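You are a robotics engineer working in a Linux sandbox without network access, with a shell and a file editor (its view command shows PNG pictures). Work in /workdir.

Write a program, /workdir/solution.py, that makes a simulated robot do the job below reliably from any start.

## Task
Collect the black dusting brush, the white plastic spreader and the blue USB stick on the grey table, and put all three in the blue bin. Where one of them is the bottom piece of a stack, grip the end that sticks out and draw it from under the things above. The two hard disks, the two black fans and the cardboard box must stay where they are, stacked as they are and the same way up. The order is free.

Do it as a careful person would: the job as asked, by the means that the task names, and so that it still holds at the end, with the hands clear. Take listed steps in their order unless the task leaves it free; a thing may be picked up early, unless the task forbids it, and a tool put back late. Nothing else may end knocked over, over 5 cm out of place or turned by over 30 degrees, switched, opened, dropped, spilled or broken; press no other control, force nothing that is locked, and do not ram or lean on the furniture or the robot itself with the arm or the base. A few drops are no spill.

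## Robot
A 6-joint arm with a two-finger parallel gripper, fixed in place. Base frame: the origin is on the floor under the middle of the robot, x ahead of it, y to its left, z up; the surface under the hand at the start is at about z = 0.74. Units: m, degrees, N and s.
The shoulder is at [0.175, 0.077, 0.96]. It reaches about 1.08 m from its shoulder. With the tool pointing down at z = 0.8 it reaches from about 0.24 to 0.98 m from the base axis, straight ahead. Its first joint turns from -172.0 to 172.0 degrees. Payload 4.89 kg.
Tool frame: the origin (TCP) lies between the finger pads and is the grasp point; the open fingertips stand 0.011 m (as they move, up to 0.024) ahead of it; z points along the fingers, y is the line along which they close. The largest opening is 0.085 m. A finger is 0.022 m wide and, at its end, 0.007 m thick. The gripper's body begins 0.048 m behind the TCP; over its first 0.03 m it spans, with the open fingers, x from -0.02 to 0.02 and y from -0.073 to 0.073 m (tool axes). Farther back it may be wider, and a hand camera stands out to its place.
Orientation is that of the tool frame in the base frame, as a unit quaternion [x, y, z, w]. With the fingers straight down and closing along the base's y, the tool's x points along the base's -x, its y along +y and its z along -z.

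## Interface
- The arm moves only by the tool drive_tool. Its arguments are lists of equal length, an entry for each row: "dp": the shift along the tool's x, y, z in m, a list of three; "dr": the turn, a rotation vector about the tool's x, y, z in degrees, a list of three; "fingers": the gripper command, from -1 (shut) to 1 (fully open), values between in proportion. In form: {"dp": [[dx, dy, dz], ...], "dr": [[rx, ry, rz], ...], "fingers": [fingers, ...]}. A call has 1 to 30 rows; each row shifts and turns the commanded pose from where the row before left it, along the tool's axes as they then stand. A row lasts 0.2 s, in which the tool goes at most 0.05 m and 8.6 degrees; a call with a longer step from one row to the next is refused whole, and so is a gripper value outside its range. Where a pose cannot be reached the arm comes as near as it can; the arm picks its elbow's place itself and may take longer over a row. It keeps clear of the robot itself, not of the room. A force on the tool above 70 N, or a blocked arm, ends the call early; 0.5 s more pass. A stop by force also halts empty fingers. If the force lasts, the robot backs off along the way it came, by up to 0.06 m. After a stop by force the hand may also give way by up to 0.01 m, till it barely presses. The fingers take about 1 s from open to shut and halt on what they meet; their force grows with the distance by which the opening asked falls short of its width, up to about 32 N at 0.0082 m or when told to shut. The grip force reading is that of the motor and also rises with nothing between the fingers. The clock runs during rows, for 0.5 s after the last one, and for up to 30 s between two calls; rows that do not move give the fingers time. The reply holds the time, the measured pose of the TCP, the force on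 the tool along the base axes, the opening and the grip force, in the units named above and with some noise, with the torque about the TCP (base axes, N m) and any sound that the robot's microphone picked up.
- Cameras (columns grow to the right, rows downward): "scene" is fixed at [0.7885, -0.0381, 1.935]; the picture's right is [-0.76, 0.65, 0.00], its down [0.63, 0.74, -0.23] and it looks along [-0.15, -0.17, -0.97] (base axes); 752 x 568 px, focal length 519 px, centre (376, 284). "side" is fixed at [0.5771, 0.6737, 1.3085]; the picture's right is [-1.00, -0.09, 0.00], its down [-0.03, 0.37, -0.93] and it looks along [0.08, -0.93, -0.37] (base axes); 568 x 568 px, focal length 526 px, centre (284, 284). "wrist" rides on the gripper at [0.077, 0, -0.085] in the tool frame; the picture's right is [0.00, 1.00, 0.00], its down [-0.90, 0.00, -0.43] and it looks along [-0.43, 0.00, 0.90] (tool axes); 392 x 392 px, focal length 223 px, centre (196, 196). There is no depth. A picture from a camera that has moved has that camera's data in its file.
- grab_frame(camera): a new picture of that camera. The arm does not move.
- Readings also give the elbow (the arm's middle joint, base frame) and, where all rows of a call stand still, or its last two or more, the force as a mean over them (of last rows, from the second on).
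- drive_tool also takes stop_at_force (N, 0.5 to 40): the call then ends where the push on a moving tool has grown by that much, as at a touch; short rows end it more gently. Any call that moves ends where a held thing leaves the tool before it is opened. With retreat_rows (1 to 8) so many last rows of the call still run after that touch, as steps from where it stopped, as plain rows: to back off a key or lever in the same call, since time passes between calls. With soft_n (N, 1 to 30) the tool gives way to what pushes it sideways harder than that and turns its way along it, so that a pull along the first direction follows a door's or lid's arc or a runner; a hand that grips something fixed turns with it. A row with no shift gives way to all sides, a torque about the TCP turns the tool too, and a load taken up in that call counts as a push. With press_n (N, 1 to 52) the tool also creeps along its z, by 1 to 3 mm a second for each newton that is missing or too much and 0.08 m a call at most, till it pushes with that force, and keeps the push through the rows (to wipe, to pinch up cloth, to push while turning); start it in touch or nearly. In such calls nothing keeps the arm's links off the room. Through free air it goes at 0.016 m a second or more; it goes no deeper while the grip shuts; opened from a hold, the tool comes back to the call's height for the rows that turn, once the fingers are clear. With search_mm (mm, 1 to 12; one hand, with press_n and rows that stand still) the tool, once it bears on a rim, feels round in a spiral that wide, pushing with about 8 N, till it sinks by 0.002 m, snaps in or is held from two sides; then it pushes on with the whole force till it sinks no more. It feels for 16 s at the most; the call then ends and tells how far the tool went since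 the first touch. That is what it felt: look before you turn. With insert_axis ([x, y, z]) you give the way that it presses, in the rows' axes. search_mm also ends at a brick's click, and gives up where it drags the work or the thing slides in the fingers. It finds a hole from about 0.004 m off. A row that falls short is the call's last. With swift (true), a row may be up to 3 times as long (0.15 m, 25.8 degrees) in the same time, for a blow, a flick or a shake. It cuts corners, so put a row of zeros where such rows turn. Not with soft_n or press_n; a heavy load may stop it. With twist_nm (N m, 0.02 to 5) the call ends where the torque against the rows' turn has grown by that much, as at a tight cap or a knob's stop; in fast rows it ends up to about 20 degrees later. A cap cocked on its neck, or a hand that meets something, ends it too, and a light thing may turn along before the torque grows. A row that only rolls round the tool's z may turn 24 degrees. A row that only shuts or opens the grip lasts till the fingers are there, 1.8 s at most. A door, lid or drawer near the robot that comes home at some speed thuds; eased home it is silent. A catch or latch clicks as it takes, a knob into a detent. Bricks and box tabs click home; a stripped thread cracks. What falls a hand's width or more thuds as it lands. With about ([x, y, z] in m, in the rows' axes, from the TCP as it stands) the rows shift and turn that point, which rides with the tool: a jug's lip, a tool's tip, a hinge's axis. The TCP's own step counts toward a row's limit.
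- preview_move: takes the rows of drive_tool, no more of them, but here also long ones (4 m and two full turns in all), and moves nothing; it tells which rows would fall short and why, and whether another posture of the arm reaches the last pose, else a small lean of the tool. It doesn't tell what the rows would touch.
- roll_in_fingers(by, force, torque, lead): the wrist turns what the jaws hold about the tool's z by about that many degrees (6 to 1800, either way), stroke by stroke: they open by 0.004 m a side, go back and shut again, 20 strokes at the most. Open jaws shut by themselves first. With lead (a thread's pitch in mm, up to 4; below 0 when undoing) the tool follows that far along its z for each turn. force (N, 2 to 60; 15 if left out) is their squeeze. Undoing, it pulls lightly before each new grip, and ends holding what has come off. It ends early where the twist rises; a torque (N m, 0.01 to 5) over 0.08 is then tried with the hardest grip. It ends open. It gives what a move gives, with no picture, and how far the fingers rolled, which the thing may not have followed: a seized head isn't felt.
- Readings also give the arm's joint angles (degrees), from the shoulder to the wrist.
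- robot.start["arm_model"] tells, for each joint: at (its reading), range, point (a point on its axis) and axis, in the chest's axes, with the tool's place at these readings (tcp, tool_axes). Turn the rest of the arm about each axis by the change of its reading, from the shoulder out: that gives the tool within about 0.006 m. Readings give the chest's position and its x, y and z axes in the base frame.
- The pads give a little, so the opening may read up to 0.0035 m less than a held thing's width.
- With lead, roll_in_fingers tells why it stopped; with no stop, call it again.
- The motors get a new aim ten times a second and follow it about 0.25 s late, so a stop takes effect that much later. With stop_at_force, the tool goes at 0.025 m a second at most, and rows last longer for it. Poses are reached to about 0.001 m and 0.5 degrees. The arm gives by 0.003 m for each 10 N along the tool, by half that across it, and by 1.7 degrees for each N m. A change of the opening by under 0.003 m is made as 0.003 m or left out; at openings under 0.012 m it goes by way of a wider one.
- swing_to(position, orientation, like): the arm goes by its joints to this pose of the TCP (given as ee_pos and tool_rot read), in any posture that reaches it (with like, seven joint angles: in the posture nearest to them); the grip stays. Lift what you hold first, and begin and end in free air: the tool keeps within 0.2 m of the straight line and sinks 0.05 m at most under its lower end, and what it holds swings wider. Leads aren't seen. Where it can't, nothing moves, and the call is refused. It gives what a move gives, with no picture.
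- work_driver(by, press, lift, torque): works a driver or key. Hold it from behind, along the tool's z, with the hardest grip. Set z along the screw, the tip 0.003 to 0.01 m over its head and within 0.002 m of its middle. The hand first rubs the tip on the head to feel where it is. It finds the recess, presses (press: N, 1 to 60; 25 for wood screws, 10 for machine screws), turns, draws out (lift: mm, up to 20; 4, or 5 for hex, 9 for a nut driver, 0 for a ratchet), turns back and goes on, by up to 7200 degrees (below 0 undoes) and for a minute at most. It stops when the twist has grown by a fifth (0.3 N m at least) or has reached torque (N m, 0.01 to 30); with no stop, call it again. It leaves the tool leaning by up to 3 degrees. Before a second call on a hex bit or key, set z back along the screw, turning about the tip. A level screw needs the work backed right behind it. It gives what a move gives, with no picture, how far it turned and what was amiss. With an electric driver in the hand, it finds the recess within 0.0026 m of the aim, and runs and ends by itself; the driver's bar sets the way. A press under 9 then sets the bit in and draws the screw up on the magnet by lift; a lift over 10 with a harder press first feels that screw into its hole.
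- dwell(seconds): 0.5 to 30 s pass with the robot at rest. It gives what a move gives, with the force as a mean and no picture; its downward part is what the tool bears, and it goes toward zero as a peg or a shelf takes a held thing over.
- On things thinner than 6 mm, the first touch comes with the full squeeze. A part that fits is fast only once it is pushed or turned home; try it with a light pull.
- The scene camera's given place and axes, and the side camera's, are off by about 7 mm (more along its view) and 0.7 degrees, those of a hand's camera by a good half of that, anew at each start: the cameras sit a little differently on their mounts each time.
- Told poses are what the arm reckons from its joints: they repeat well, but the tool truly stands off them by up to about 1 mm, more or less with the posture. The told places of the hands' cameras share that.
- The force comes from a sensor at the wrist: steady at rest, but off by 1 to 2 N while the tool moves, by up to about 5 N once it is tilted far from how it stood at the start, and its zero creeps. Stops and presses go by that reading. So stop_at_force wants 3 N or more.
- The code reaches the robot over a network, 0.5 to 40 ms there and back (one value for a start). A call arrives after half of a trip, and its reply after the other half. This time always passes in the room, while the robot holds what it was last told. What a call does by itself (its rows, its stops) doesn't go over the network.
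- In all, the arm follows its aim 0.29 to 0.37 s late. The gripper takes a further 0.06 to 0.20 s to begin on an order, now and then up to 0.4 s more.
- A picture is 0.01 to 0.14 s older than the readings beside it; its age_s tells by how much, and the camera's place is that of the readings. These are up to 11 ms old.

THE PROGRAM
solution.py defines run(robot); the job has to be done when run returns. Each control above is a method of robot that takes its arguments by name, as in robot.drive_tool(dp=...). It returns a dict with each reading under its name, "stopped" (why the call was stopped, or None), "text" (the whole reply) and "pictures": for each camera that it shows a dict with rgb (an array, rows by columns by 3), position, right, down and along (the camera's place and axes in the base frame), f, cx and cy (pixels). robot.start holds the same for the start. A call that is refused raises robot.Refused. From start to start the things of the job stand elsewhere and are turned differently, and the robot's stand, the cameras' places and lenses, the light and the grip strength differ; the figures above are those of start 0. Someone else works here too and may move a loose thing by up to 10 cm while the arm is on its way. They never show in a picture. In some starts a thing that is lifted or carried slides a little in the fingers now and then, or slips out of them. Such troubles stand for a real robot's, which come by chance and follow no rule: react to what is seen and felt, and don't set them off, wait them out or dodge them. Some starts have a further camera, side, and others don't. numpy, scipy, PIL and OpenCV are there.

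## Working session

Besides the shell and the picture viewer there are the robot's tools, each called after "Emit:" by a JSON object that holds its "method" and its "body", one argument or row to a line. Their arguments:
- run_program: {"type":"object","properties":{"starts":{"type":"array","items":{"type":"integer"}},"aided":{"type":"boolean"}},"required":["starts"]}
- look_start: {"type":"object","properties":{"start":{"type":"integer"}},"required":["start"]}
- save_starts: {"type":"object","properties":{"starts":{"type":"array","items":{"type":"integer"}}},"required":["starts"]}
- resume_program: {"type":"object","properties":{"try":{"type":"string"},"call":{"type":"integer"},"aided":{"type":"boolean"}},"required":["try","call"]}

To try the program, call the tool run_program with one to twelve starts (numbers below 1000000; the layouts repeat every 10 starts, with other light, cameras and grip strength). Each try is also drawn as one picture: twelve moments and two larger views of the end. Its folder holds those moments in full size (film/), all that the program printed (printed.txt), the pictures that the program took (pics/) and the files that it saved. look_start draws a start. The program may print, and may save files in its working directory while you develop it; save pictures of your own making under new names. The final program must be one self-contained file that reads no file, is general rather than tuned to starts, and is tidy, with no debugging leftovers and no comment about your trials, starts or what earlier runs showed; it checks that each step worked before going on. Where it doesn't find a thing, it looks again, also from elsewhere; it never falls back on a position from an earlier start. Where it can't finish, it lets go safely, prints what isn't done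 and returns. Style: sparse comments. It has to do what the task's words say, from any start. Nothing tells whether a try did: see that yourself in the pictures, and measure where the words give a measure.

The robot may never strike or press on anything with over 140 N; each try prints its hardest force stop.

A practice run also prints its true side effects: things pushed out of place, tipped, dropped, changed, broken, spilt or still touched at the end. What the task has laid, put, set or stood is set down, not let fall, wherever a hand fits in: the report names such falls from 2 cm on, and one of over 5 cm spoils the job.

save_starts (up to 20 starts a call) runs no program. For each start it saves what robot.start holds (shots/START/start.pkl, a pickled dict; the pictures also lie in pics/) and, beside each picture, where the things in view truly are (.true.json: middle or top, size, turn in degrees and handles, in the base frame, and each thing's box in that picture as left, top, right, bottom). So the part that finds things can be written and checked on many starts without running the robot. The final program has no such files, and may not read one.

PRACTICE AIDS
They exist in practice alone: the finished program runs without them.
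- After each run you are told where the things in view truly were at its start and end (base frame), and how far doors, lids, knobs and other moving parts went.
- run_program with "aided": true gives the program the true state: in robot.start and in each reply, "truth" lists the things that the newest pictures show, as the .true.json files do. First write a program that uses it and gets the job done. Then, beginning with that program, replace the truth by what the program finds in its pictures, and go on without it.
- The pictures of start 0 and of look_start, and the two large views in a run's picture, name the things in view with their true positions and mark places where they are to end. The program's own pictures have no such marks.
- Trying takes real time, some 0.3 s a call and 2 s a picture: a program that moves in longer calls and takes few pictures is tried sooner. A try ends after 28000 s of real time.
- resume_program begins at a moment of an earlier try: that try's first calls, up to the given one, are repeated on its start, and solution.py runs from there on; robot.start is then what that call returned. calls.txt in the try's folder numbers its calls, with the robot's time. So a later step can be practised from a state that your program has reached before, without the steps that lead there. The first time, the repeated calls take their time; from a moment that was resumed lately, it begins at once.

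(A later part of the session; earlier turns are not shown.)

```bash
cd /workdir && cat src/a_geometry.py src/b_vision.py
```

```text
"""Draws the brush, the spreader and the USB stick clear of their stacks and sets them down in the blue bin."""
from collections import Counter
from contextlib import suppress
from copy import copy
from dataclasses import dataclass, replace
from functools import lru_cache
from itertools import product

import cv2
import numpy as np
from scipy.spatial.transform import Rotation

UP = np.array([0.0, 0.0, 1.0])
TABLE_Z = 0.74


# ---------------------------------------------------------------- shapes

PROBE = np.dtype([("point", "c8"), ("normal", "c8"), ("foot", "f4"), ("crest", "f4"), ("depth", "f4"),
                  ("tone", "f4", 3), ("signed", "?")])
# Weights of log red, green and blue.
BLUE, ORANGE, LIGHT, CREAM, BROWN, ANY = np.array([(-1, 0, 1), (1, 0, -1), (0, 0.3, 0.7), (1, 0.3, -0.3),
                                                   (0.3, 0, -1), (1, 1, 1)])


def edge(path, heights, tone, contrast, spacing, depth=1.0):
    """Probes for a step in tone across a path of complex corners, with the shape to its left and this deep."""
    probes = []
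    for corner, side in zip(path, np.diff(path)):
        count = max(round(abs(side) / spacing), 3) if abs(side) > 0.006 else 0
        probes += [(corner + side * (i + 1) / (count + 1), -1j * side / abs(side), *heights, depth, tone / contrast,
                    tone is not ANY) for i in range(count)]
    return np.array(probes, PROBE)


def rectangle(x0, x1, y1, y0=None):
    y0 = -y1 if y0 is None else y0
    return np.array([x1, x0, x0, x1, x1]) + 1j * np.array([y1, y1, y0, y0, y1])


def mirrored(*side):
    """A path round the -x end of a shape, from the corners on its +y side."""
    return np.concatenate([side, np.conj(side[::-1])])


def blocks(*spans):
    """Opposite corners of blocks that are given as (x0, x1, y0, y1, height)."""
    return np.array([((x0, y0, 0), (x1, y1, height)) for x0, x1, y0, y1, height in spans])


def bars(*spans):
    return blocks(*[(x0, x1, -y, y, height) for x0, x1, y, height in spans])


@dataclass(eq=False)
class Shape:
    """Something that stands level. Its pose is (x, y, z of its foot, yaw)."""
    name: str
    blocks: np.ndarray
    probes: np.ndarray          # on the edges that it is known by
    grain: float                # step of a search for it
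    period: int                 # degrees after which it looks the same

    def __post_init__(self):
        self.size = self.blocks[:, 1].max(0)
        self.half, _, self.height = self.size
        self.corners = np.array([corner for block in self.blocks for corner in product(*block.T)])
        self.spine = np.linspace((-self.half, 0, self.height / 2), (self.half, 0, self.height / 2), 13)


@dataclass(eq=False)
class Thing(Shape):
    """A flat thing to be collected; its x axis runs from its free end to its head."""
    grips: tuple                # (x, width) for the fingers, the best first; a width of its length means by its ends
    anchor: float               # x of the part that stands out most
    clear: float                # score from which a fit is believed at once


TABLE = Shape("table", bars((-0.6, 0.6, 0.3475, 0)), edge(rectangle(-0.6, 0.6, 0.3475), (0, 0), BLUE, 0.12, 0.086),
              0.03, 180)
BOX = Shape("box", bars((-0.085, 0.085, 0.1, 0.055)),
            edge(rectangle(-0.085, 0.085, 0.1), (0, 0.055), ORANGE, 0.25, 0.017), 0.012, 180)
FANS = Shape("fans", bars((-0.06, 0.06, 0.06, 0.026), (-0.04, 0.04, 0.04, 0.049)),
             edge(rectangle(-0.0595, 0.0595, 0.0595), (0, 0.025), -LIGHT, 0.45, 0.011), 0.01, 90)
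DISKS = Shape("disks", bars((-0.051, 0.051, 0.0735, 0.053)),
              np.hstack([edge(rectangle(*label), (0.052, 0.052), LIGHT, 0.15, 0.01)
                         for label in ((-0.04, 0.04, 0.062, -0.02), (0.011, 0.041, -0.043, -0.059))]), 0.005, 360)
STACKS = (BOX, FANS, DISKS)

BIN_FLOOR, BIN_FRONT, BIN_RIM = 0.004, 0.066, 0.125
BIN_INSIDE = np.array([0.104, 0.066])       # half length and half width at its floor
BIN_FLARE = 0.0035
RIM = rectangle(-0.114, 0.114, 0.0725)
MOUTH = np.array([(x, s * 0.069, z) for s in (-1, 1)
                  for x, z in ((-0.108, BIN_RIM), (0.108, BIN_RIM), (0.108, BIN_FRONT))[::s]])
BIN = Shape("bin", blocks((-0.118, 0.118, 0.068, 0.075, BIN_RIM), (-0.118, 0.118, -0.075, -0.068, BIN_RIM),
                          (-0.118, -0.104, -0.075, 0.075, BIN_RIM), (0.104, 0.118, -0.075, 0.075, BIN_FRONT),
                          (-0.104, 0.104, -0.068, 0.068, BIN_FLOOR)),
            np.hstack([edge(RIM[:4], (BIN_RIM, BIN_RIM), BLUE, 0.28, 0.017),
                       edge(RIM[3:], (BIN_FRONT, BIN_FRONT), BLUE, 0.28, 0.017)]), 0.008, 360)

HANDLE = mirrored(0.018 + 0.0148j, -0.013 + 0.0068j, -0.0775 + 0.005j)
BRISTLES = mirrored(0.018 - 0.0148j, 0.0775 - 0.016j)
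BRUSH = Thing("dusting brush", bars((-0.0775, 0.005, 0.0105, 0.008), (0.005, 0.0775, 0.016, 0.008)),
              np.hstack([edge(HANDLE, (0, 0.008), -LIGHT, 0.5, 0.0085, 0.005),
                         edge(BRISTLES, (0, 0.008), ANY, 0.3, 0.0085, 0.005)]), 0.003, 360,
              grips=((-0.028, 0.021), (-0.045, 0.021), (-0.06, 0.021), (-0.01, 0.021), (0.032, 0.031)),
              anchor=-0.028, clear=0.78)
SPATULA = np.append(mirrored(0.041 + 0.008j, 0.019 + 0.008j, 0.019 + 0.004j, -0.041 + 0.004j), 0.041 + 0.008j)
SPREADER = Thing("spreader", bars((-0.041, 0.019, 0.004, 0.005), (0.019, 0.041, 0.008, 0.005)),
                 edge(SPATULA, (0, 0.005), CREAM, 0.13, 0.0045, 0.004), 0.002, 360,
                 grips=((-0.017, 0.008), (-0.028, 0.008), (-0.003, 0.008), (0.029, 0.016)), anchor=-0.017, clear=0.85)
CASE, PLUG = rectangle(-0.029, 0.015, 0.009), rectangle(0.015, 0.029, 0.0062)
STICK = Thing("USB stick", bars((-0.029, 0.015, 0.009, 0.009), (0.015, 0.029, 0.0062, 0.007)),
              np.hstack([edge(CASE, (0, 0.008), BLUE, 0.35, 0.004, 0.006),
                         edge(PLUG, (0.002, 0.007), ANY, 0.3, 0.007, 0.005)]), 0.003, 360,
              grips=((-0.009, 0.018), (-0.018, 0.018), (0.002, 0.018), (0.0, 0.058)), anchor=-0.007, clear=0.7)
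THINGS = (STICK, SPREADER, BRUSH)

# How the things show on the bin's blue floor.
ON_BLUE = {
    BRUSH: replace(BRUSH, probes=np.hstack([edge(HANDLE, (0, 0.008), BROWN, 0.3, 0.0085, 0.005),
                                            edge(BRISTLES, (0, 0.008), ANY, 0.3, 0.0085, 0.005)])),
    SPREADER: replace(SPREADER, probes=edge(SPATULA, (0, 0.005), CREAM, 0.5, 0.0045, 0.004)),
    STICK: replace(STICK, anchor=0.022, probes=np.hstack([edge(PLUG, (0.002, 0.007), ORANGE, 0.35, 0.003, 0.005),
                                                          edge(CASE[:4], (0, 0.008), ANY, 0.12, 0.006, 0.003)]))}


def turn(axis, angle):
    return Rotation.from_rotvec(np.multiply.outer(angle, np.eye(3)["xyz".index(axis)])).as_matrix()


def unit(v):
    return v / np.linalg.norm(v, axis=-1, keepdims=True)


def to_world(pose, points):
    return points @ turn("z", pose[3]).T + pose[:3]


def to_local(pose, points):
    return (points - pose[:3]) @ turn("z", pose[3])


def swung(pose, pivot, angle):
    """The pose after a turn about its own point at x = pivot."""
    centre, yaw = to_world(pose, np.array([pivot, 0, 0])), pose[3] + angle
    return np.append(centre - pivot * turn("z", yaw)[:, 0], yaw)


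def block_distances(shape, pose, points):
    """Distances from points to each of a shape's blocks."""
    local = to_local(pose, points)[..., None, :]
    return np.linalg.norm(local - np.clip(local, shape.blocks[:, 0], shape.blocks[:, 1]), axis=-1)


def inset(shape, pose, points):
    """How far points lie within a shape's footprint; negative outside it."""
    return (shape.size - np.abs(to_local(pose, points)))[..., :2].min(-1)


# ---------------------------------------------------------------- hand and arm

def linkage_angle(opening):
    return np.arcsin(opening / 0.1143 - 0.101)


def fingertip(opening):
    """How far the fingertips stand ahead of the TCP."""
    return 0.011 + 0.05715 * (np.cos(linkage_angle(opening)) - 0.766)


def hand_parts(opening):
    """Convex pieces of the hand in the tool frame, each as two outlines that are joined corner to corner."""
    def slab(x, y0, y1, z):
        return [(-x, y0, z), (x, y0, z), (x, y1, z), (-x, y1, z)]

    def ring(radius, z):
        return [(radius * np.cos(a), radius * np.sin(a), z) for a in np.arange(12) * np.pi / 6]

    y, tip = opening / 2, fingertip(opening)
    crank = np.radians(33.2) - linkage_angle(opening)
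    ky, kz = 0.0306 + 0.0317 * np.cos(crank), -0.0839 + 0.0317 * np.sin(crank)
    side = [(slab(0.011, y, y + 0.0075, tip), slab(0.011, y, y + 0.0135, tip - 0.008)),
            (slab(0.011, y, y + 0.0135, tip - 0.008), slab(0.011, y, y + 0.0145, tip - 0.038)),
            (slab(0.0135, y + 0.012, y + 0.029, tip - 0.04), slab(0.009, ky - 0.01, ky + 0.0075, kz + 0.004)),
            (slab(0.0125, ky - 0.01, ky + 0.0075, kz + 0.002), slab(0.0125, 0.025, 0.042, -0.09)),
            (slab(0.0195, y + 0.001, y + 0.014, tip - 0.037), slab(0.0195, 0.005, 0.02, -0.078))]
    camera = [(0.1, -0.099), (0.09, -0.077), (0.065, -0.091), (0.075, -0.115)]
    parts = [np.array(part) * (1, s, 1) for part in side for s in (-1, 1)]
    return parts + [np.array(part) for part in (
        (slab(0.0175, -0.02, 0.02, -0.048), slab(0.0175, -0.042, 0.042, -0.085)),
        (ring(0.03, -0.085), ring(0.0385, -0.1)),
        (ring(0.0385, -0.1), ring(0.0385, -0.16)),
        (slab(0.005, -0.006, 0.006, -0.123) + np.array([0.037, 0, 0]),
         slab(0.005, -0.006, 0.006, -0.098) + np.array([0.07, 0, 0])),
        [[(x, y, z) for x, z in camera] for y in (-0.014, 0.014)])]


@lru_cache
def hand_points(opening):
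    points = []
    for a, b in hand_parts(opening):
        count = int(np.linalg.norm(a - b, axis=1).max() / 0.012) + 2
        points.append(np.linspace(a, b, count).reshape(-1, 3))
    return np.concatenate(points)


def tool_rotation(yaw, pitch=0.0):
    """Fingers down and the camera toward yaw; a positive pitch raises the camera's side."""
    return turn("z", yaw) @ turn("x", np.pi) @ turn("y", pitch)


class Kinematics:
    """Closed-form model of the arm in its elbow-up posture."""

    def __init__(self, start):
        model = start["arm_model"]
        first, _, _, elbow, wrist1, wrist2, _ = np.array(model["point"])
        angle = np.radians(model["at"][0])
        plane = np.array([[np.cos(angle), np.sin(angle), 0], UP])
        self.origin = first + start["chest position"]
        self.upper = np.linalg.norm(plane @ (elbow - first))
        self.fore = np.linalg.norm(plane @ (wrist1 - elbow))
        self.offset = (wrist2 - first) @ np.cross(UP, plane[0])
        to_tcp = model["tcp"] - wrist2
        self.hand = to_tcp @ np.array(model["axis"][6])
        self.link = abs(to_tcp @ np.array(model["axis"][5]))
        self.limits = np.radians(np.delete(model["range"], 2, axis=0))

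    def joints(self, position, rotation):
        z = rotation[..., 2]
        centre = position - self.hand * z - self.origin
        radius = np.maximum(np.linalg.norm(centre[..., :2], axis=-1), self.offset)
        pan = np.arctan2(centre[..., 1], centre[..., 0]) - np.arcsin(self.offset / radius)
        out = np.stack([np.cos(pan), np.sin(pan), 0 * pan], -1)
        across = np.cross(UP, out)
        link = unit(np.cross(z, across))
        wrist = centre - self.link * link
        r, h = (wrist * out).sum(-1), wrist[..., 2]
        bend = np.arccos(np.clip((r * r + h * h - self.upper ** 2 - self.fore ** 2) / (2 * self.upper * self.fore), -1, 1))
        lift = np.arctan2(r, h) - np.arctan2(self.fore * np.sin(bend), self.upper + self.fore * np.cos(bend))
        wrist1 = lift + bend + np.arctan2(link[..., 2], (link * out).sum(-1))
        wrist2 = np.arccos(np.clip((z * across).sum(-1), -1, 1))
        roll = np.arctan2((link * rotation[..., 1]).sum(-1), -(link * rotation[..., 0]).sum(-1))
        return np.stack([pan, lift, bend, wrist1, wrist2, roll], -1)

    def frames(self, q):
        """The chain of link ends from the shoulder to the TCP, and the tool's rotation."""
        pan, lift, bend, wrist1, wrist2, roll = q
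        base = turn("z", pan)
        across = base[:, 1]
        elbow = self.origin + self.upper * (base @ turn("y", lift))[:, 2]
        wrist = elbow + self.fore * (base @ turn("y", lift + bend))[:, 2]
        flange = base @ turn("y", lift + bend - wrist1)
        rotation = flange @ turn("x", np.pi / 2 - wrist2) @ tool_rotation(np.pi) @ turn("z", roll)
        shift = self.offset * across
        centre = wrist + shift + self.link * flange[:, 0]
        chain = [self.origin + shift, elbow + shift, elbow, wrist, wrist + shift, centre,
                 centre + self.hand * rotation[:, 2]]
        return np.array(chain), rotation

    def ease(self, position, rotation):
        """Degrees left to the nearest joint limit, a stretched elbow or a folded wrist."""
        q = self.joints(position, rotation)
        low = np.maximum(self.limits[:, 0], np.radians([-180, -180, 8, 0, 30, -180]))
        high = np.minimum(self.limits[:, 1], np.radians([180, 180, 155, 185, 150, 180]))
        return np.degrees(np.minimum(q - low, high - q).min(-1))


# ---------------------------------------------------------------- vision

PAD_THICK = 0.0013
LINK_RADII = (0.075, 0.075, 0.065, 0.06, 0.06)


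@dataclass
class Sighting:
    pose: np.ndarray
    score: float
    share: float        # of its edges that is in sight


class View:
    """A picture and its camera. shift corrects the camera's given place, in its own axes."""

    def __init__(self, picture, shift=(0, 0, 0)):
        self.axes = np.column_stack([picture[name] for name in ("right", "down", "along")]).astype(np.float32)
        self.origin = (picture["position"] + self.axes @ shift).astype(np.float32)
        self.focal = float(picture["f"])
        self.centre = np.array([picture["cx"], picture["cy"]], np.float32) - 0.5
        self.colours = np.log(cv2.GaussianBlur(picture["rgb"].astype(np.float32), (0, 0), 0.6) + 8)

    def project(self, points):
        local = (points - self.origin) @ self.axes
        return self.focal * local[..., :2] / np.maximum(local[..., 2:], 0.01) + self.centre

    def read(self, pixels):
        """Log colours at an array of pixels; NaN where nothing is in sight."""
        return cv2.remap(self.colours, pixels.astype(np.float32), None, cv2.INTER_LINEAR, borderValue=(np.nan,) * 3)

    def sample(self, places, heights):
        return self.read(self.project(np.stack(np.broadcast_arrays(places.real, places.imag, heights), -1)))

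    def hide(self, points, margin=0):
        if ((points - self.origin) @ self.axes[:, 2]).min() > 0.01:
            pixels = self.project(points)[:, None] + margin * np.array([(1, 1), (1, -1), (-1, 1), (-1, -1)])
            cv2.fillConvexPoly(self.colours, cv2.convexHull(pixels.reshape(-1, 2).round().astype(np.int32)), (np.nan,) * 3)

    def hide_hand(self, position, rotation, opening):
        for part in hand_parts(opening):
            self.hide(part.reshape(-1, 3) @ rotation.T + position, 2)

    def hide_arm(self, chain):
        ball = unit(np.array([p for p in product((-1, 0, 1), repeat=3) if any(p)]))
        for a, b, radius in zip(chain, chain[1:], LINK_RADII):
            self.hide(np.concatenate([a + radius * ball, b + radius * ball]))

    def without(self, poses):
        """A copy in which the shapes at these poses are hidden."""
        view = copy(self)
        view.colours = self.colours.copy()
        for shape, pose in poses.items():
            view.hide(to_world(pose, shape.corners))
        return view

    def through(self, corners):
        """A copy that shows only what is seen through a polygon."""
        view, pixels = copy(self), self.project(corners).round().astype(np.int32)
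        window = cv2.fillPoly(np.zeros(self.colours.shape[:2], np.uint8), [pixels], 1)
        view.colours = np.where(window[..., None], self.colours, np.float32(np.nan))
        return view

    def rate(self, shape, poses, reach):
        """For each pose, how clearly the shape's edges show (at best 1) and the share of them that is in sight."""
        probes, poses, reach = shape.probes, poses.astype(np.float32), np.float32(reach)
        spin = np.exp(1j * poses[:, 3:])
        places, outward = poses[:, :1] + 1j * poses[:, 1:2] + spin * probes["point"], spin * probes["normal"]
        # A wall that faces the camera ends the silhouette with its foot, any other with its top.
        facing = ((complex(*self.origin[:2]) - places) * outward.conj()).real > 0
        heights = poses[:, 2:3] + np.where(facing, probes["foot"], probes["crest"])
        inside = self.sample(places - np.minimum(reach, probes["depth"]) * outward, heights)
        red, green, blue = np.moveaxis((inside - self.sample(places + reach * outward, heights)) * probes["tone"], -1, 0)
        marks = np.where(probes["signed"], red + green + blue, np.maximum.reduce(np.abs([red, green, blue])))
        seen, side = np.isfinite(marks), probes["point"].imag
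        # One side alone could be any edge, so a slim thing is in sight only as far as both of its sides are.
        shares = [seen[:, part].mean(1) for part in ((side > 0, side < 0) if isinstance(shape, Thing) else (...,))]
        return np.nansum(np.tanh(marks), axis=1) / (seen.sum(1) + 2), np.min(shares, axis=0)

    def finest_reach(self, pose):
        return max(1.5 * np.linalg.norm(pose[:3] - self.origin) / self.focal, 0.0016)

    def judge(self, shape, pose):
        score, share = self.rate(shape, pose[None], self.finest_reach(pose))
        return Sighting(pose, score[0], share[0])

    def search(self, shape, places, z, yaws, least_share, anchor=0.0, near=None):
        """The best fit of a shape whose point at x = anchor lies about at one of the places."""
        def merit(poses, reach):
            score, share = self.rate(shape, poses, reach)
            strayed = 0 if near is None else 2 * offset(shape, poses, near)
            return score * np.minimum(share / least_share, 1) - strayed

        rough = []
        for yaw in yaws:
            centres = places - anchor * np.exp(1j * yaw)
            poses = np.column_stack(np.broadcast_arrays(centres.real, centres.imag, z, yaw))
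            merits = merit(poses, max(shape.grain, self.finest_reach(poses[0])))
            rough.append((merits.max(), *poses[merits.argmax()]))
        poses = np.array(sorted(rough)[-24:])[:, 1:]
        moves = np.array(list(product((0, -1, 1), (0, -1, 1), (0,), (0, -1, 1)))) * (1, 1, 1, 1 / shape.half)
        for step in shape.grain * 0.7 ** np.arange(1, 12):
            tries = poses[:, None] + step * moves
            merits = merit(tries.reshape(-1, 4), max(1.4 * step, self.finest_reach(poses[-1]))).reshape(len(poses), -1)
            poses = tries[np.arange(len(poses)), merits.argmax(1)]
        best = self.judge(shape, poses[merits.max(1).argmax()])
        best.score *= min(best.share / least_share, 1)
        return best

    def find(self, shape, places, z, least_share=0.5):
        if shape in STACKS:
            patch = self.sample(places[:, None] + grid(np.zeros(4), 0.03, 0.03, 0.01), z + shape.height).mean(-1)
            pattern = np.nan_to_num(np.abs(np.diff(patch)).clip(0, 0.3)).mean(1)
            places = places[np.argsort(-pattern)[:500]] if shape is DISKS else places[np.isfinite(patch).mean(1) > 0.6]
        yaws = np.radians(np.linspace(0, shape.period, int(np.radians(shape.period) * shape.half / shape.grain / 1.2),
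                                      endpoint=False))
        return self.search(shape, places, z, yaws, least_share)

    def find_thing(self, thing, places, z, least_share=0.5):
        """Tries only places that stand out from their surroundings as its anchor would."""
        ring = np.append(0, 1.2 * thing.grips[0][1] * np.exp(2j * np.pi * np.arange(8) / 8))
        tones = np.concatenate([self.sample(part[:, None] + ring, z + thing.height / 2) @ thing.probes["tone"][0]
                                for part in np.array_split(places, len(places) // 30000 + 1)])
        relief = np.sort(np.nan_to_num(np.tanh(tones[:, :1] - tones[:, 1:]), nan=0.3))[:, 2:].mean(1)
        likely = np.argsort(-relief)[:700]
        return self.search(thing, places[likely], z, np.radians(np.arange(0, 360, 5)), least_share, thing.anchor)

    def refine(self, shape, pose, span, least_share=0.3):
        yaws = pose[3] + np.radians(np.arange(-9, 10, 3))
        return self.search(shape, grid(pose, span, span, shape.grain / 2), pose[2], yaws, least_share, near=pose)

    def face_bin(self, sighting, span):
        """Of the two ways round that the bin may stand, the one whose outline fits the blue in the picture best."""
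        def blue_left(candidate):
            rest = self.without({})
            for block in to_world(candidate.pose, BIN.corners).reshape(-1, 8, 3):
                rest.hide(block)
            return np.nansum(np.tanh((rest.colours @ BLUE - 0.25) / 0.1))

        return min(sighting, self.refine(BIN, sighting.pose + (0, 0, 0, np.pi), span), key=blue_left)


def offset(shape, poses, other):
    """About how far a shape's ends move between poses."""
    return np.linalg.norm(poses[..., :3] - other[:3], axis=-1) + shape.half * np.abs(np.sin((poses[..., 3] - other[3]) / 2))


def grid(pose, half_length, half_width, step):
    """Places that cover a rectangle round a pose, as complex numbers."""
    x, y = (np.linspace(-half, half, 2 * int(half / step) + 1) for half in (half_length, half_width))
    return complex(*pose[:2]) + np.exp(1j * pose[3]) * (x[:, None] + 1j * y).ravel()


def calibrate_on_pads(view, position, rotation, opening):
    """The hand camera's shift at which the open jaws' dark pads fit the picture, and how clearly they show."""
    y, z = opening / 2, fingertip(opening)
    path = np.array([(-0.011, y, z - 0.036), (-0.011, y, z), (0.011, y, z), (0.011, y + PAD_THICK, z),
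                     (0.011, y + PAD_THICK, z - 0.036)])
    edges = np.stack([path[[0, 1, 3]], path[[1, 2, 4]]])
    edges = np.concatenate([edges, edges[::-1] * (1, -1, 1)], axis=1) @ rotation.T + position
    along = unit(np.diff(view.project(edges), axis=0))
    outward = np.tile(along[0, :, ::-1] * (1, -1), (12, 1))
    local = (np.linspace(*edges, 16)[2:-2].reshape(-1, 3) - view.origin) @ view.axes

    shift = np.zeros(3)
    moves = np.array(list(product(range(-5, 6), repeat=3))) * (1, 1, 2)
    for step, reach in ((0.0022, 3.5), (0.0006, 2.0), (0.00015, 1.2)):
        shifts = shift + step * moves
        points = local - shifts[:, None]
        pixels = view.focal * points[..., :2] / points[..., 2:] + view.centre
        rises = (np.exp(view.read(pixels + reach * outward)) - np.exp(view.read(pixels - reach * outward))).mean(-1)
        merits = np.nan_to_num(np.tanh(rises / 60)).mean(1)
        shift = shifts[merits.argmax()]
    return shift, merits.max()
```

```bash
cd /workdir && cat src/c_planning.py src/d_motion.py src/e_room.py
```

```text
# ---------------------------------------------------------------- planning

HOVER = BIN_RIM + 0.07          # of the TCP over the table, when it travels
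SPREAD = 0.022                  # by which the jaws stand wider than a thing before they shut
RELEASE = 0.01                  # by which they open to let go
RAMP = np.radians(14)           # at which a thing is drawn from under a stack
COVERED = 0.008                 # the length from which it counts as lying under one
ROOM = 0.013                    # clearance that is wanted round the hand
MIN_ROOM = 0.003
MIN_EASE = 5.0
IN_PLACE = np.zeros((1, 3))


@dataclass(frozen=True)
class Grip:
    """Fingers round a thing at a place along it; the camera stands toward a heading in the thing's frame."""
    thing: Thing
    place: float
    width: float
    heading: float
    pitch: float

    @property
    def rotation(self):
        return tool_rotation(self.heading, self.pitch)

    @property
    def position(self):
        # A leaning finger meets a thin thing with its lower corner.
        corner = 0.007 * np.clip(self.pitch / np.radians(15), -1, 1) * turn("z", self.heading)[:, 0]
        tip = corner + (self.place, 0, 0.0007 + 0.011 * abs(np.sin(self.pitch)))
        return tip - fingertip(self.width) * self.rotation[:, 2]

    def held_corners(self, position, rotation):
        return (self.thing.corners - self.position) @ self.rotation @ rotation.T + position


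@dataclass
class Pick:
    grip: Grip
    opening: float
    skew: float         # by which the shutting fingers turn the thing
    draw: float
    ramp: float
    cost: float         # before the room round it is known

    def tool_poses(self, pose):
        """At the grip, with the free end raised round the head's tip, and after the pull."""
        pose, grip = swung(pose, self.grip.place, self.skew), self.grip
        pivot, tilt, spin = np.array([grip.thing.half, 0, 0]), turn("y", self.ramp), turn("z", pose[3])
        raised = pivot + tilt @ (grip.position - pivot)
        return [(to_world(pose, grip.position), spin @ grip.rotation),
                *[(to_world(pose, raised - (draw, 0, 0)), spin @ tilt @ grip.rotation) for draw in (0.0, self.draw)]]


@dataclass
class Placing:
    """The tool's pose in the bin's frame."""
    position: np.ndarray
    rotation: np.ndarray
    cost: float

    def tool_pose(self, bin_pose):
        return to_world(bin_pose, self.position), turn("z", bin_pose[3]) @ self.rotation


def above(position):
    return np.append(position[:2], TABLE_Z + HOVER)


def shortfall(room, least=MIN_ROOM):
    return np.where(room > least, (np.maximum(ROOM - room, 0) / 0.003) ** 2, np.inf)


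def clearance(points, poses, level, shifts=IN_PLACE):
    """For each shift of the points, their least distance to whatever stands higher than the level."""
    room = np.ones(len(shifts))
    for shape, pose in poses.items():
        high = pose[2] + shape.blocks[:, 1, 2] > level + 0.003
        near = block_distances(shape, pose, points).min(1) < 2 * ROOM + np.linalg.norm(shifts, axis=1).max()
        near &= points[:, 2] < pose[2] + shape.height + ROOM
        if high.any() and near.any():
            room = np.minimum(room, block_distances(shape, pose, points[near] + shifts[:, None])[..., high].min((1, 2)))
    return room


def path_ease(kinematics, path):
    positions, rotations = map(np.array, zip(*path, *[(above(position), rotation) for position, rotation in path]))
    return kinematics.ease(positions, rotations).min()


def covered_length(thing, pose, poses):
    """How far the thing has to go toward its free end till its head is out from under every stack."""
    shifts = np.arange(-0.04, 2 * thing.half, 0.002)
    head = to_world(pose, np.array([[(thing.half - s, y * thing.size[1], 0) for y in (-1, 1)] for s in shifts]))
    under = np.any([inset(stack, poses[stack], head).max(1) > 0 for stack in STACKS], axis=0)
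    return shifts[under].max() if under.any() and pose[2] < TABLE_Z + 0.01 else shifts[0]


def pick_options(thing, pose, poses, failed):
    """All ways to grip the thing, the plainest first."""
    covered = covered_length(thing, pose, poses)
    draw = covered + 0.02 if covered > -0.015 else 0.0
    ramp = RAMP if covered > COVERED else 0.0
    pitches = np.radians([0, 8, -8, 16, -16, 24, -24, 32, -32])
    skews = np.radians([0] if ramp else [0, 12, -12, 24, -24, 35, -35, 45, -45])
    options = []
    for (rank, (place, width)), side, pitch, skew, spread in product(enumerate(thing.grips), (np.pi, 0), pitches, skews,
                                                                     (SPREAD, SPREAD / 2)):
        by_ends = width > thing.half
        grip = Grip(thing, place, width, side + by_ends * np.pi / 2, pitch)
        opening = round((width + 0.022 * abs(np.sin(skew))) / np.cos(skew) + spread, 3)
        cost = 3 * min(rank, 2) + (16 if ramp else 8) * pitch ** 2 + 25 * skew ** 2 + 2 * (spread < SPREAD) + 6 * by_ends
        cost += sum(4 * (other.place == place) + 2 * (other.heading == grip.heading) for other in failed)
        if opening < 0.078:
            options.append(Pick(grip, opening, skew, 0.0 if skew else draw, ramp, cost))
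    return sorted(options, key=lambda option: option.cost)


def pick_costs(kinematics, pick, pose, poses, shifts=IN_PLACE):
    """What a pick costs with the room and reach that it has, for each shift of the thing."""
    grip, path = pick.grip, pick.tool_poses(pose)
    ease = path_ease(kinematics, path)
    costs = np.full(len(shifts), pick.cost + max(0, 15 - ease) / 5 if ease > MIN_EASE else np.inf)
    if pick.skew:
        spine = to_world(swung(pose, grip.place, pick.skew), grip.thing.spine)
        costs[clearance(spine, poses, pose[2] + 0.015, shifts) < grip.thing.size[1] / 2] = np.inf
    open_to = np.isfinite(costs)
    if open_to.any():
        openings = (pick.opening, grip.width, grip.width) if pick.draw else (pick.opening,)
        points = np.concatenate([hand_points(w) @ r.T + p for w, (p, r) in zip(openings, path)])
        costs[open_to] += shortfall(clearance(points, poses, pose[2], shifts[open_to]))
    return costs


def plan_pick(kinematics, thing, pose, poses, laid, failed):
    """The grip that serves best for both taking the thing and setting it down, or None."""
    best, least, placings = None, np.inf, {}
    for pick in pick_options(thing, pose, poses, failed):
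        cost = pick_costs(kinematics, pick, pose, poses)[0] if pick.cost < least else np.inf
        if cost < least:
            if pick.grip not in placings:
                placings[pick.grip] = plan_placing(kinematics, pick.grip, poses[BIN], laid)
            if placings[pick.grip] and cost + placings[pick.grip].cost < least:
                best, least = pick, cost + placings[pick.grip].cost
    return best


def plan_placing(kinematics, grip, bin_pose, laid):
    """The best way to stand the held thing on the bin's floor, clear of the laid shapes' poses, or None."""
    thing = grip.thing
    points = np.concatenate([hand_points(grip.width + RELEASE) @ grip.rotation.T, thing.corners - grip.position])
    spine = thing.spine - grip.position
    others = [to_local(bin_pose, to_world(pose, shape.spine)) for shape, pose in laid]
    spins = turn("z", np.radians(np.arange(0, 360, 5)))
    shares = np.array(list(product(np.linspace(0, 1, 5), (0, 0.5, 1))))
    best = None
    for dip, roll in product(np.radians([0, 7, -7, 14, -14, 21, -21]), np.radians([0, 10, -10, 20, -20])):
        tilt = turn("y", dip) @ turn("x", roll)
        tilted = points @ tilt.T
        height = BIN_FLOOR - tilted[:, 2].min()
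        fall = (spine.mean(0) @ tilt.T)[2] + height - BIN_FLOOR - thing.height / 2
        lean = np.degrees(np.arccos(-(tilt @ grip.rotation)[2, 2]))
        fixed = (fall / 0.006) ** 2 + (lean / 40) ** 2
        if fall > 0.015 or lean > 36 or (best and fixed > best.cost):
            continue
        tilted = tilted[tilted[:, 2] + height < BIN_RIM + 0.01] + height * UP
        walls = BIN_INSIDE + np.outer(tilted[:, 2] / BIN_RIM, (0, BIN_FLARE))
        flat = (tilted @ spins.transpose(0, 2, 1))[..., :2]
        low, high = (-walls - flat).max(1), (walls - flat).min(1)
        room = ((high - low) / 2).min(1)
        fits = room > MIN_ROOM
        if not fits.any():
            continue
        keep = np.minimum(room[fits, None], (ROOM + 0.004, ROOM))
        low, high = low[fits] + keep, high[fits] - keep
        xy = low[:, None] + (high - low)[:, None] * shares
        positions = np.dstack([xy, np.full(xy.shape[:2], height)])
        turns = (spins[fits] @ tilt)[:, None]
        rotations = turn("z", bin_pose[3]) @ turns @ grip.rotation
        ease = np.minimum(*[kinematics.ease(to_world(bin_pose, positions + up * UP), rotations)
                            for up in (0, HOVER - height)])
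        cost = fixed + shortfall(room[fits, None]) + np.maximum(20 - ease, 0) / 5 + 0.2 * np.abs(shares - 0.5).sum(1)
        lying = spine @ turns.swapaxes(-1, -2) + positions[:, :, None]
        for other in others:
            gaps = np.linalg.norm(lying[..., None, :2] - other[:, :2], axis=-1).min((-1, -2))
            apart = np.linalg.norm((lying.mean(-2) - other.mean(0))[..., :2], axis=-1)
            cost += np.clip(2 - gaps / 0.015, 0, 1.5) + np.maximum(0.07 - apart, 0) / 0.02
        cost[ease < MIN_EASE] = np.inf
        i, j = np.unravel_index(cost.argmin(), cost.shape)
        if cost[i, j] < (best.cost if best else np.inf):
            best = Placing(positions[i, j], turns[i, 0] @ grip.rotation, cost[i, j])
    return best


def slide_goals(kinematics, thing, pose, poses, table):
    """Shifts after which the thing could be gripped, or would at least have more room, and their costs."""
    places = grid(np.array([0, 0, 0, poses[BIN][3]]), 0.048, 0.048, 0.006)
    shifts = np.column_stack([places.real, places.imag, np.zeros(len(places))])
    spine, level = to_world(pose, thing.spine), pose[2] + 0.015
    rooms = np.array([clearance(spine, poses, level, share * shifts) for share in np.linspace(0, 1, 8)])
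    free = rooms.min(0) > np.minimum(rooms[0] - 0.002, thing.size[1])
    free &= (np.abs(places) > 0.005) & (inset(TABLE, table, spine + shifts[:, None]).min(1) > 0.02)
    shifts, gains = shifts[free], (rooms[-1] - rooms[0])[free]
    costs = np.where(gains > 0.008, 100 - 1000 * gains.clip(0, 0.04), np.inf)
    for pick in pick_options(thing, pose, poses, []):
        open_to = costs > pick.cost + 2
        if open_to.any():
            costs[open_to] = np.minimum(costs[open_to], pick_costs(kinematics, pick, pose, poses, shifts[open_to]))
    return shifts, costs + 40 * np.linalg.norm(shifts, axis=1)


def plan_slide(kinematics, thing, pose, poses, table):
    """A pose in which the shut fingers bear on the thing's middle line, and the shift to make from it; or None."""
    shifts, goal_costs = slide_goals(kinematics, thing, pose, poses, table)
    spots = np.outer(np.linspace(-0.75, 0.45, 7) * thing.half, turn("z", pose[3])[:, 0])
    face = np.array(list(product((-0.011, 0.011), (-0.007, 0.007), [fingertip(0.0)])))
    leans = [(0, 0), *product(np.radians([10, 20, 30, 38]), np.radians(np.arange(0, 360, 30)))]
    top = pose[:3] + thing.height * UP
    best, least = None, np.inf
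    for (lean, way), yaw in product(leans, np.radians(np.arange(0, 360, 20))):
        rotation = turn("z", way) @ turn("y", lean) @ tool_rotation(yaw)
        tips = face @ rotation.T
        centre = top - tips[tips[:, 2] < tips[:, 2].min() + 0.001].mean(0)
        points = hand_points(0.0) @ rotation.T + centre
        spot_costs = shortfall(clearance(points, poses, top[2], spots)) + 30 * np.linalg.norm(spots, axis=1)
        spot, fixed = spots[spot_costs.argmin()], spot_costs.min() + 10 * lean ** 2
        if fixed + goal_costs.min(initial=np.inf) < least and path_ease(kinematics, [(centre + spot, rotation)]) > MIN_EASE:
            costs = fixed + goal_costs + shortfall(clearance(points + spot, poses, top[2], shifts))
            costs[kinematics.ease(centre + spot + shifts, rotation) < MIN_EASE] = np.inf
            if costs.min() < least:
                best, least = (centre + spot, rotation, shifts[costs.argmin()]), costs.min()
    return best


def plan_route(kinematics, start, goal, poses, table):
    """A point to pass, so that what is carried stays well over the table and wide of the stacks."""
    places = grid(table, *TABLE.size[:2], 0.04)
    vias = np.vstack([np.column_stack([places.real, places.imag, np.full(len(places), goal[2])]), (start + goal) / 2])
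    cost = 0
    for end in (start, goal):
        points = np.linspace(end, vias, 12)
        reach = np.linalg.norm((points - kinematics.origin)[..., :2], axis=-1)
        nearness = [1 + inset(shape, poses[shape], points) / 0.07 for shape in (BIN, *STACKS)]
        nearness += [1.5 - inset(TABLE, table, points) / 0.08, (0.33 - reach) / 0.03, (reach - 0.86) / 0.03]
        cost += np.linalg.norm(vias - end, axis=1) * (1 + 4 * np.clip(nearness, 0, 1.5).sum(0).mean(0))
    return vias[cost.argmin()]


def plan_look(kinematics, joints, point):
    """A pose near these joint angles from which the hand's camera looks down on the point, or None."""
    across = unit(np.cross(point - kinematics.origin, UP))
    leans, yaws = np.radians(list(product((0, 8, 16, 24, 32), range(0, 360, 15)))).T
    rotations = Rotation.from_rotvec(np.outer(leans, across)).as_matrix() @ turn("z", yaws) @ tool_rotation(0.0)
    positions = point - rotations @ (0.035, 0, 0.3)
    slant = np.linalg.norm((positions + rotations @ (0.077, 0, -0.085) - point)[:, :2], axis=1)
    ease = kinematics.ease(positions, rotations)
    way = np.abs(kinematics.joints(positions, rotations) - joints).max(1)
    best = np.argmin(2 * leans + 20 * slant + np.maximum(20 - ease, 0) / 5 + 0.3 * way + 100 * (ease < MIN_EASE))
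    return (positions[best], rotations[best]) if ease[best] > MIN_EASE else None


# ---------------------------------------------------------------- motion

OPEN = 0.085
SLACK = 0.015       # by which a move may miss its goal


def finger_command(opening):
    return float(np.clip(2 * opening / OPEN - 1, -1, 1))


class Setback(Exception):
    """A step did not come out as planned."""


class DeadEnd(Setback):
    """No way on was found."""


class Arm:
    def __init__(self, robot):
        self.robot = robot
        self.state = robot.start
        self.kinematics = Kinematics(robot.start)
        self.fingers = 1.0
        self.grip = None

    @property
    def position(self):
        return np.array(self.state["ee_pos"])

    @property
    def rotation(self):
        return Rotation.from_quat(self.state["tool_rot"]).as_matrix()

    @property
    def opening(self):
        return self.state["opening"]

    @property
    def joints(self):
        return np.radians(np.delete(self.state["joint angles"], 2))

    def drive(self, shifts, turns, **options):
        """Runs the rows and tells whether something stopped them."""
        for i in range(0, len(shifts), 30):
            dp, dr = (np.asarray(rows[i:i + 30], float).tolist() for rows in (shifts, turns))
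            self.state = self.robot.drive_tool(dp=dp, dr=dr, fingers=[self.fingers] * len(dp), **options)
            if self.state["stopped"]:
                return True
        return False

    def follow(self, poses, step, **options):
        shifts, turns = [], []
        position, rotation = self.position, self.rotation
        for goal, aim in poses:
            twist = Rotation.from_matrix(rotation.T @ aim).as_rotvec()
            count = int(max(np.linalg.norm(goal - position) / step, np.degrees(np.linalg.norm(twist)) / 8)) + 1
            for i in range(count):
                axes = rotation @ Rotation.from_rotvec(twist * i / count).as_matrix()
                shifts.append((goal - position) @ axes / count)
                turns.append(np.degrees(twist) / count)
            position, rotation = goal, aim
        still = [np.zeros(3)] * 2
        return self.drive(shifts + still, turns + still, **options)

    def move(self, position, rotation, step=0.04):
        self.follow([(position, rotation)], step)
        self.check_arrival(position)

    def check_arrival(self, position, slack=SLACK):
        if self.grip:
            self.check_hold()
        if self.state["stopped"] or np.linalg.norm(self.position - position) > slack:
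            raise Setback("the arm fell short")

    def feel(self, position, rotation, step=0.003, force=4):
        """Goes toward a pose and tells whether it touched something on the way."""
        return self.follow([(position, rotation)], step, stop_at_force=force)

    def rise(self):
        """Goes straight up to the height of travel, or as near to it as the arm reaches."""
        for z in np.arange(TABLE_Z + HOVER, self.position[2] + 0.004, -0.01):
            position = np.append(self.position[:2], z)
            if self.kinematics.ease(position, self.rotation) > -5:
                self.follow([(position, self.rotation)], 0.025)
                return

    def travel(self, position, rotation, via=None, slack=SLACK):
        """Crosses free air on straight lines, turning the hand the way that its joints allow."""
        corners = np.array([self.position, (self.position + position) / 2 if via is None else via, position])
        lengths = np.append(0, np.linalg.norm(np.diff(corners, axis=0), axis=1).cumsum())
        begin, end = self.joints, self.kinematics.joints(position, rotation)
        count = int(max(lengths[-1] / 0.04, np.degrees(np.abs(end - begin).max()) / 7)) + 1
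        poses = []
        for share in np.arange(1, count) / count:
            chain, aim = self.kinematics.frames(begin + share * (end - begin))
            point = np.array([np.interp(share * lengths[-1], lengths, values) for values in corners.T])
            if self.kinematics.ease(point, aim) < 0:
                point = np.append(chain[-1, :2], max(point[2], chain[-1, 2]))
            poses.append((point, aim))
        self.follow(poses + [(position, rotation)], 0.045)
        self.check_arrival(position, slack)

    def set_jaws(self, opening):
        self.fingers = finger_command(opening)
        self.drive(np.zeros((1, 3)), np.zeros((1, 3)))

    def holds(self):
        return self.grip is not None and self.opening > 0.003 and "left the tool" not in str(self.state["stopped"])

    def check_hold(self):
        if not self.holds():
            raise Setback("it is not in the fingers")

    def grasp(self, grip):
        self.grip = grip
        self.set_jaws(0.0)
        self.check_hold()
        if self.opening > grip.width + 0.008:
            raise Setback("it sits askew in the fingers")

    def release(self):
        self.grip = None
        self.set_jaws(self.opening + RELEASE)

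    def look_at(self, point):
        """Brings the hand's camera high over a point, and tells whether it could."""
        pose = plan_look(self.kinematics, self.joints, point)
        if pose:
            self.travel(*pose, slack=np.inf)
        return bool(pose)


# ---------------------------------------------------------------- the room

FIXTURES = (BIN, *STACKS)
CLEAR = 0.66        # the score from which a fixture's fit is believed
LIKELY = 0.58       # the score from which a thing's fit is worth a closer look
NOTHING = Sighting(np.zeros(4), -1.0, 0.0)


class Room:
    """Where the table, the bin and the stacks stand, kept up to date by looking."""

    def __init__(self, arm):
        self.arm = arm
        self.shift, self.pad_fit = np.zeros(3), 0.3
        self.table = None
        self.afar = {}          # poses as the scene camera has them
        self.poses = {}         # the same, corrected by the hand's camera
        self.checked = set()

    def in_bin(self, pose):
        return inset(BIN, self.poses[BIN], pose[:3]) > 0 and pose[2] > TABLE_Z

    def view(self, camera):
        arm = self.arm
        picture = arm.robot.grab_frame(camera=camera)["pictures"][camera]
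        view = View(picture)
        if camera == "scene":
            view.hide_arm(arm.kinematics.frames(arm.joints)[0])
        else:
            if arm.opening > 0.08:
                shift, fit = calibrate_on_pads(view, arm.position, arm.rotation, arm.opening)
                if fit > self.pad_fit:
                    self.shift, self.pad_fit = shift, fit
            view = View(picture, self.shift)
        view.hide_hand(arm.position, arm.rotation, arm.opening)
        if arm.holds():
            view.hide(arm.grip.held_corners(arm.position, arm.rotation))
        return view

    def places(self, shape):
        return grid(self.table, *(TABLE.size[:2] - max(shape.size[:2].min(), 0.02)), shape.grain)

    def look_over(self):
        """Takes a scene picture and searches it for whatever is unknown or no longer where it was."""
        view = self.view("scene")
        if self.table is None:
            sighting = view.find(TABLE, grid(np.zeros(4), 1.2, 1.2, TABLE.grain), TABLE_Z)
            if sighting.score < 0.4:
                return view
            self.table = sighting.pose
        for shape in FIXTURES:
            needed = CLEAR
            if shape in self.afar:
                before = view.judge(shape, self.afar[shape])
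                if before.share < 0.4 or before.score > 0.55:
                    continue
                needed = max(CLEAR, before.score + 0.2)
            others = {other: pose for other, pose in self.afar.items() if other is not shape}
            sighting = view.without(others).find(shape, self.places(shape), TABLE_Z)
            if sighting.score > needed:
                self.afar[shape] = self.poses[shape] = sighting.pose
                self.checked.discard(shape)
        return view

    def look_close(self):
        """Takes a picture from the hand and corrects the poses of what it shows well."""
        view = self.view("wrist")
        for shape, pose in self.poses.items():
            known = shape in self.checked
            if (known or shape is not BIN) and view.judge(shape, pose).share > 0.33:
                sighting = view.refine(shape, pose, 0.012 if known else 0.04)
                if sighting.score > 0.76:
                    self.poses[shape] = sighting.pose
                    self.checked.add(shape)
                elif shape is BIN and sighting.score < 0.55:
                    self.checked.discard(BIN)
        return view

    def check_bin(self):
        """Looks down on the bin to learn just where it stands and which end is its low front."""
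        for span in (0.045, 0.12):
            if not self.arm.look_at(self.poses[BIN][:3]):
                raise Setback("the bin is out of reach")
            view = self.view("wrist")
            sighting = view.face_bin(view.refine(BIN, self.poses[BIN], span, 0.6), 0.045)
            if sighting.score > CLEAR:
                self.poses[BIN] = sighting.pose
                self.checked.add(BIN)
                return
        raise Setback("the bin is not where it was seen")

    def lookouts(self):
        """Points all over the reachable part of the table."""
        bearings = np.radians(np.arange(-90, 91, 30))
        for radius, turns in ((0.45, bearings), (0.75, bearings[::-1])):
            for rotation in turn("z", turns):
                point = np.append((self.arm.kinematics.origin + radius * rotation[:, 0])[:2], TABLE_Z)
                if rotation[0, 0] > 0.7 if self.table is None else inset(TABLE, self.table, point) > -0.05:
                    yield point

    def survey(self):
        """Looks, with the arm in other places if need be, till the bin and all stacks are known."""
        view = self.look_over()
        for point in self.lookouts():
            if len(self.poses) == len(FIXTURES):
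                break
            if self.arm.look_at(point):
                view = self.look_over()
        if len(self.poses) < len(FIXTURES):
            raise Setback("not seen: " + ", ".join(shape.name for shape in FIXTURES if shape not in self.poses))
        return view

    def spot_from_afar(self, view, thing):
        """The thing on the table, in a scene picture."""
        sighting = view.without(self.afar).find_thing(thing, self.places(thing), TABLE_Z)
        nearest = min(self.afar, key=lambda shape: np.linalg.norm(self.afar[shape][:2] - sighting.pose[:2]))
        sighting.pose[:2] += self.poses[nearest][:2] - self.afar[nearest][:2]
        return sighting

    def spot(self, view, thing):
        """The thing in the bin or on the table, in a picture from the hand."""
        if inset(BIN, self.poses[BIN], view.origin) > -0.03:
            inside = view.through(to_world(self.poses[BIN], MOUTH))
            floor = grid(self.poses[BIN], *BIN_INSIDE, 0.002)
            floor = floor[inside.sample(floor[None], TABLE_Z + 2 * BIN_FLOOR)[0] @ BLUE < 0.22]
            if len(floor) > 3:
                sighting = inside.find_thing(ON_BLUE[thing], floor, TABLE_Z + BIN_FLOOR, 0.7)
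                if sighting.score > LIKELY:
                    return sighting
        return view.without(self.poses).find_thing(thing, self.places(thing), TABLE_Z)

    def look_for(self, thing, point):
        if inset(BIN, self.poses[BIN], point) > 0:
            point = self.poses[BIN][:3]
        if not self.arm.look_at(np.append(point[:2], TABLE_Z)):
            return NOTHING
        return self.spot(self.look_close(), thing)

    def look_on(self, stack, thing):
        """The thing on top of a stack, where it has to show very clearly among the print."""
        if not self.arm.look_at(self.poses[stack][:3]):
            return NOTHING
        top = grid(self.poses[stack], *stack.size[:2], thing.grain)
        sighting = self.look_close().find_thing(thing, top, TABLE_Z + stack.height, 0.9)
        return sighting if sighting.score > thing.clear + 0.05 else NOTHING
```

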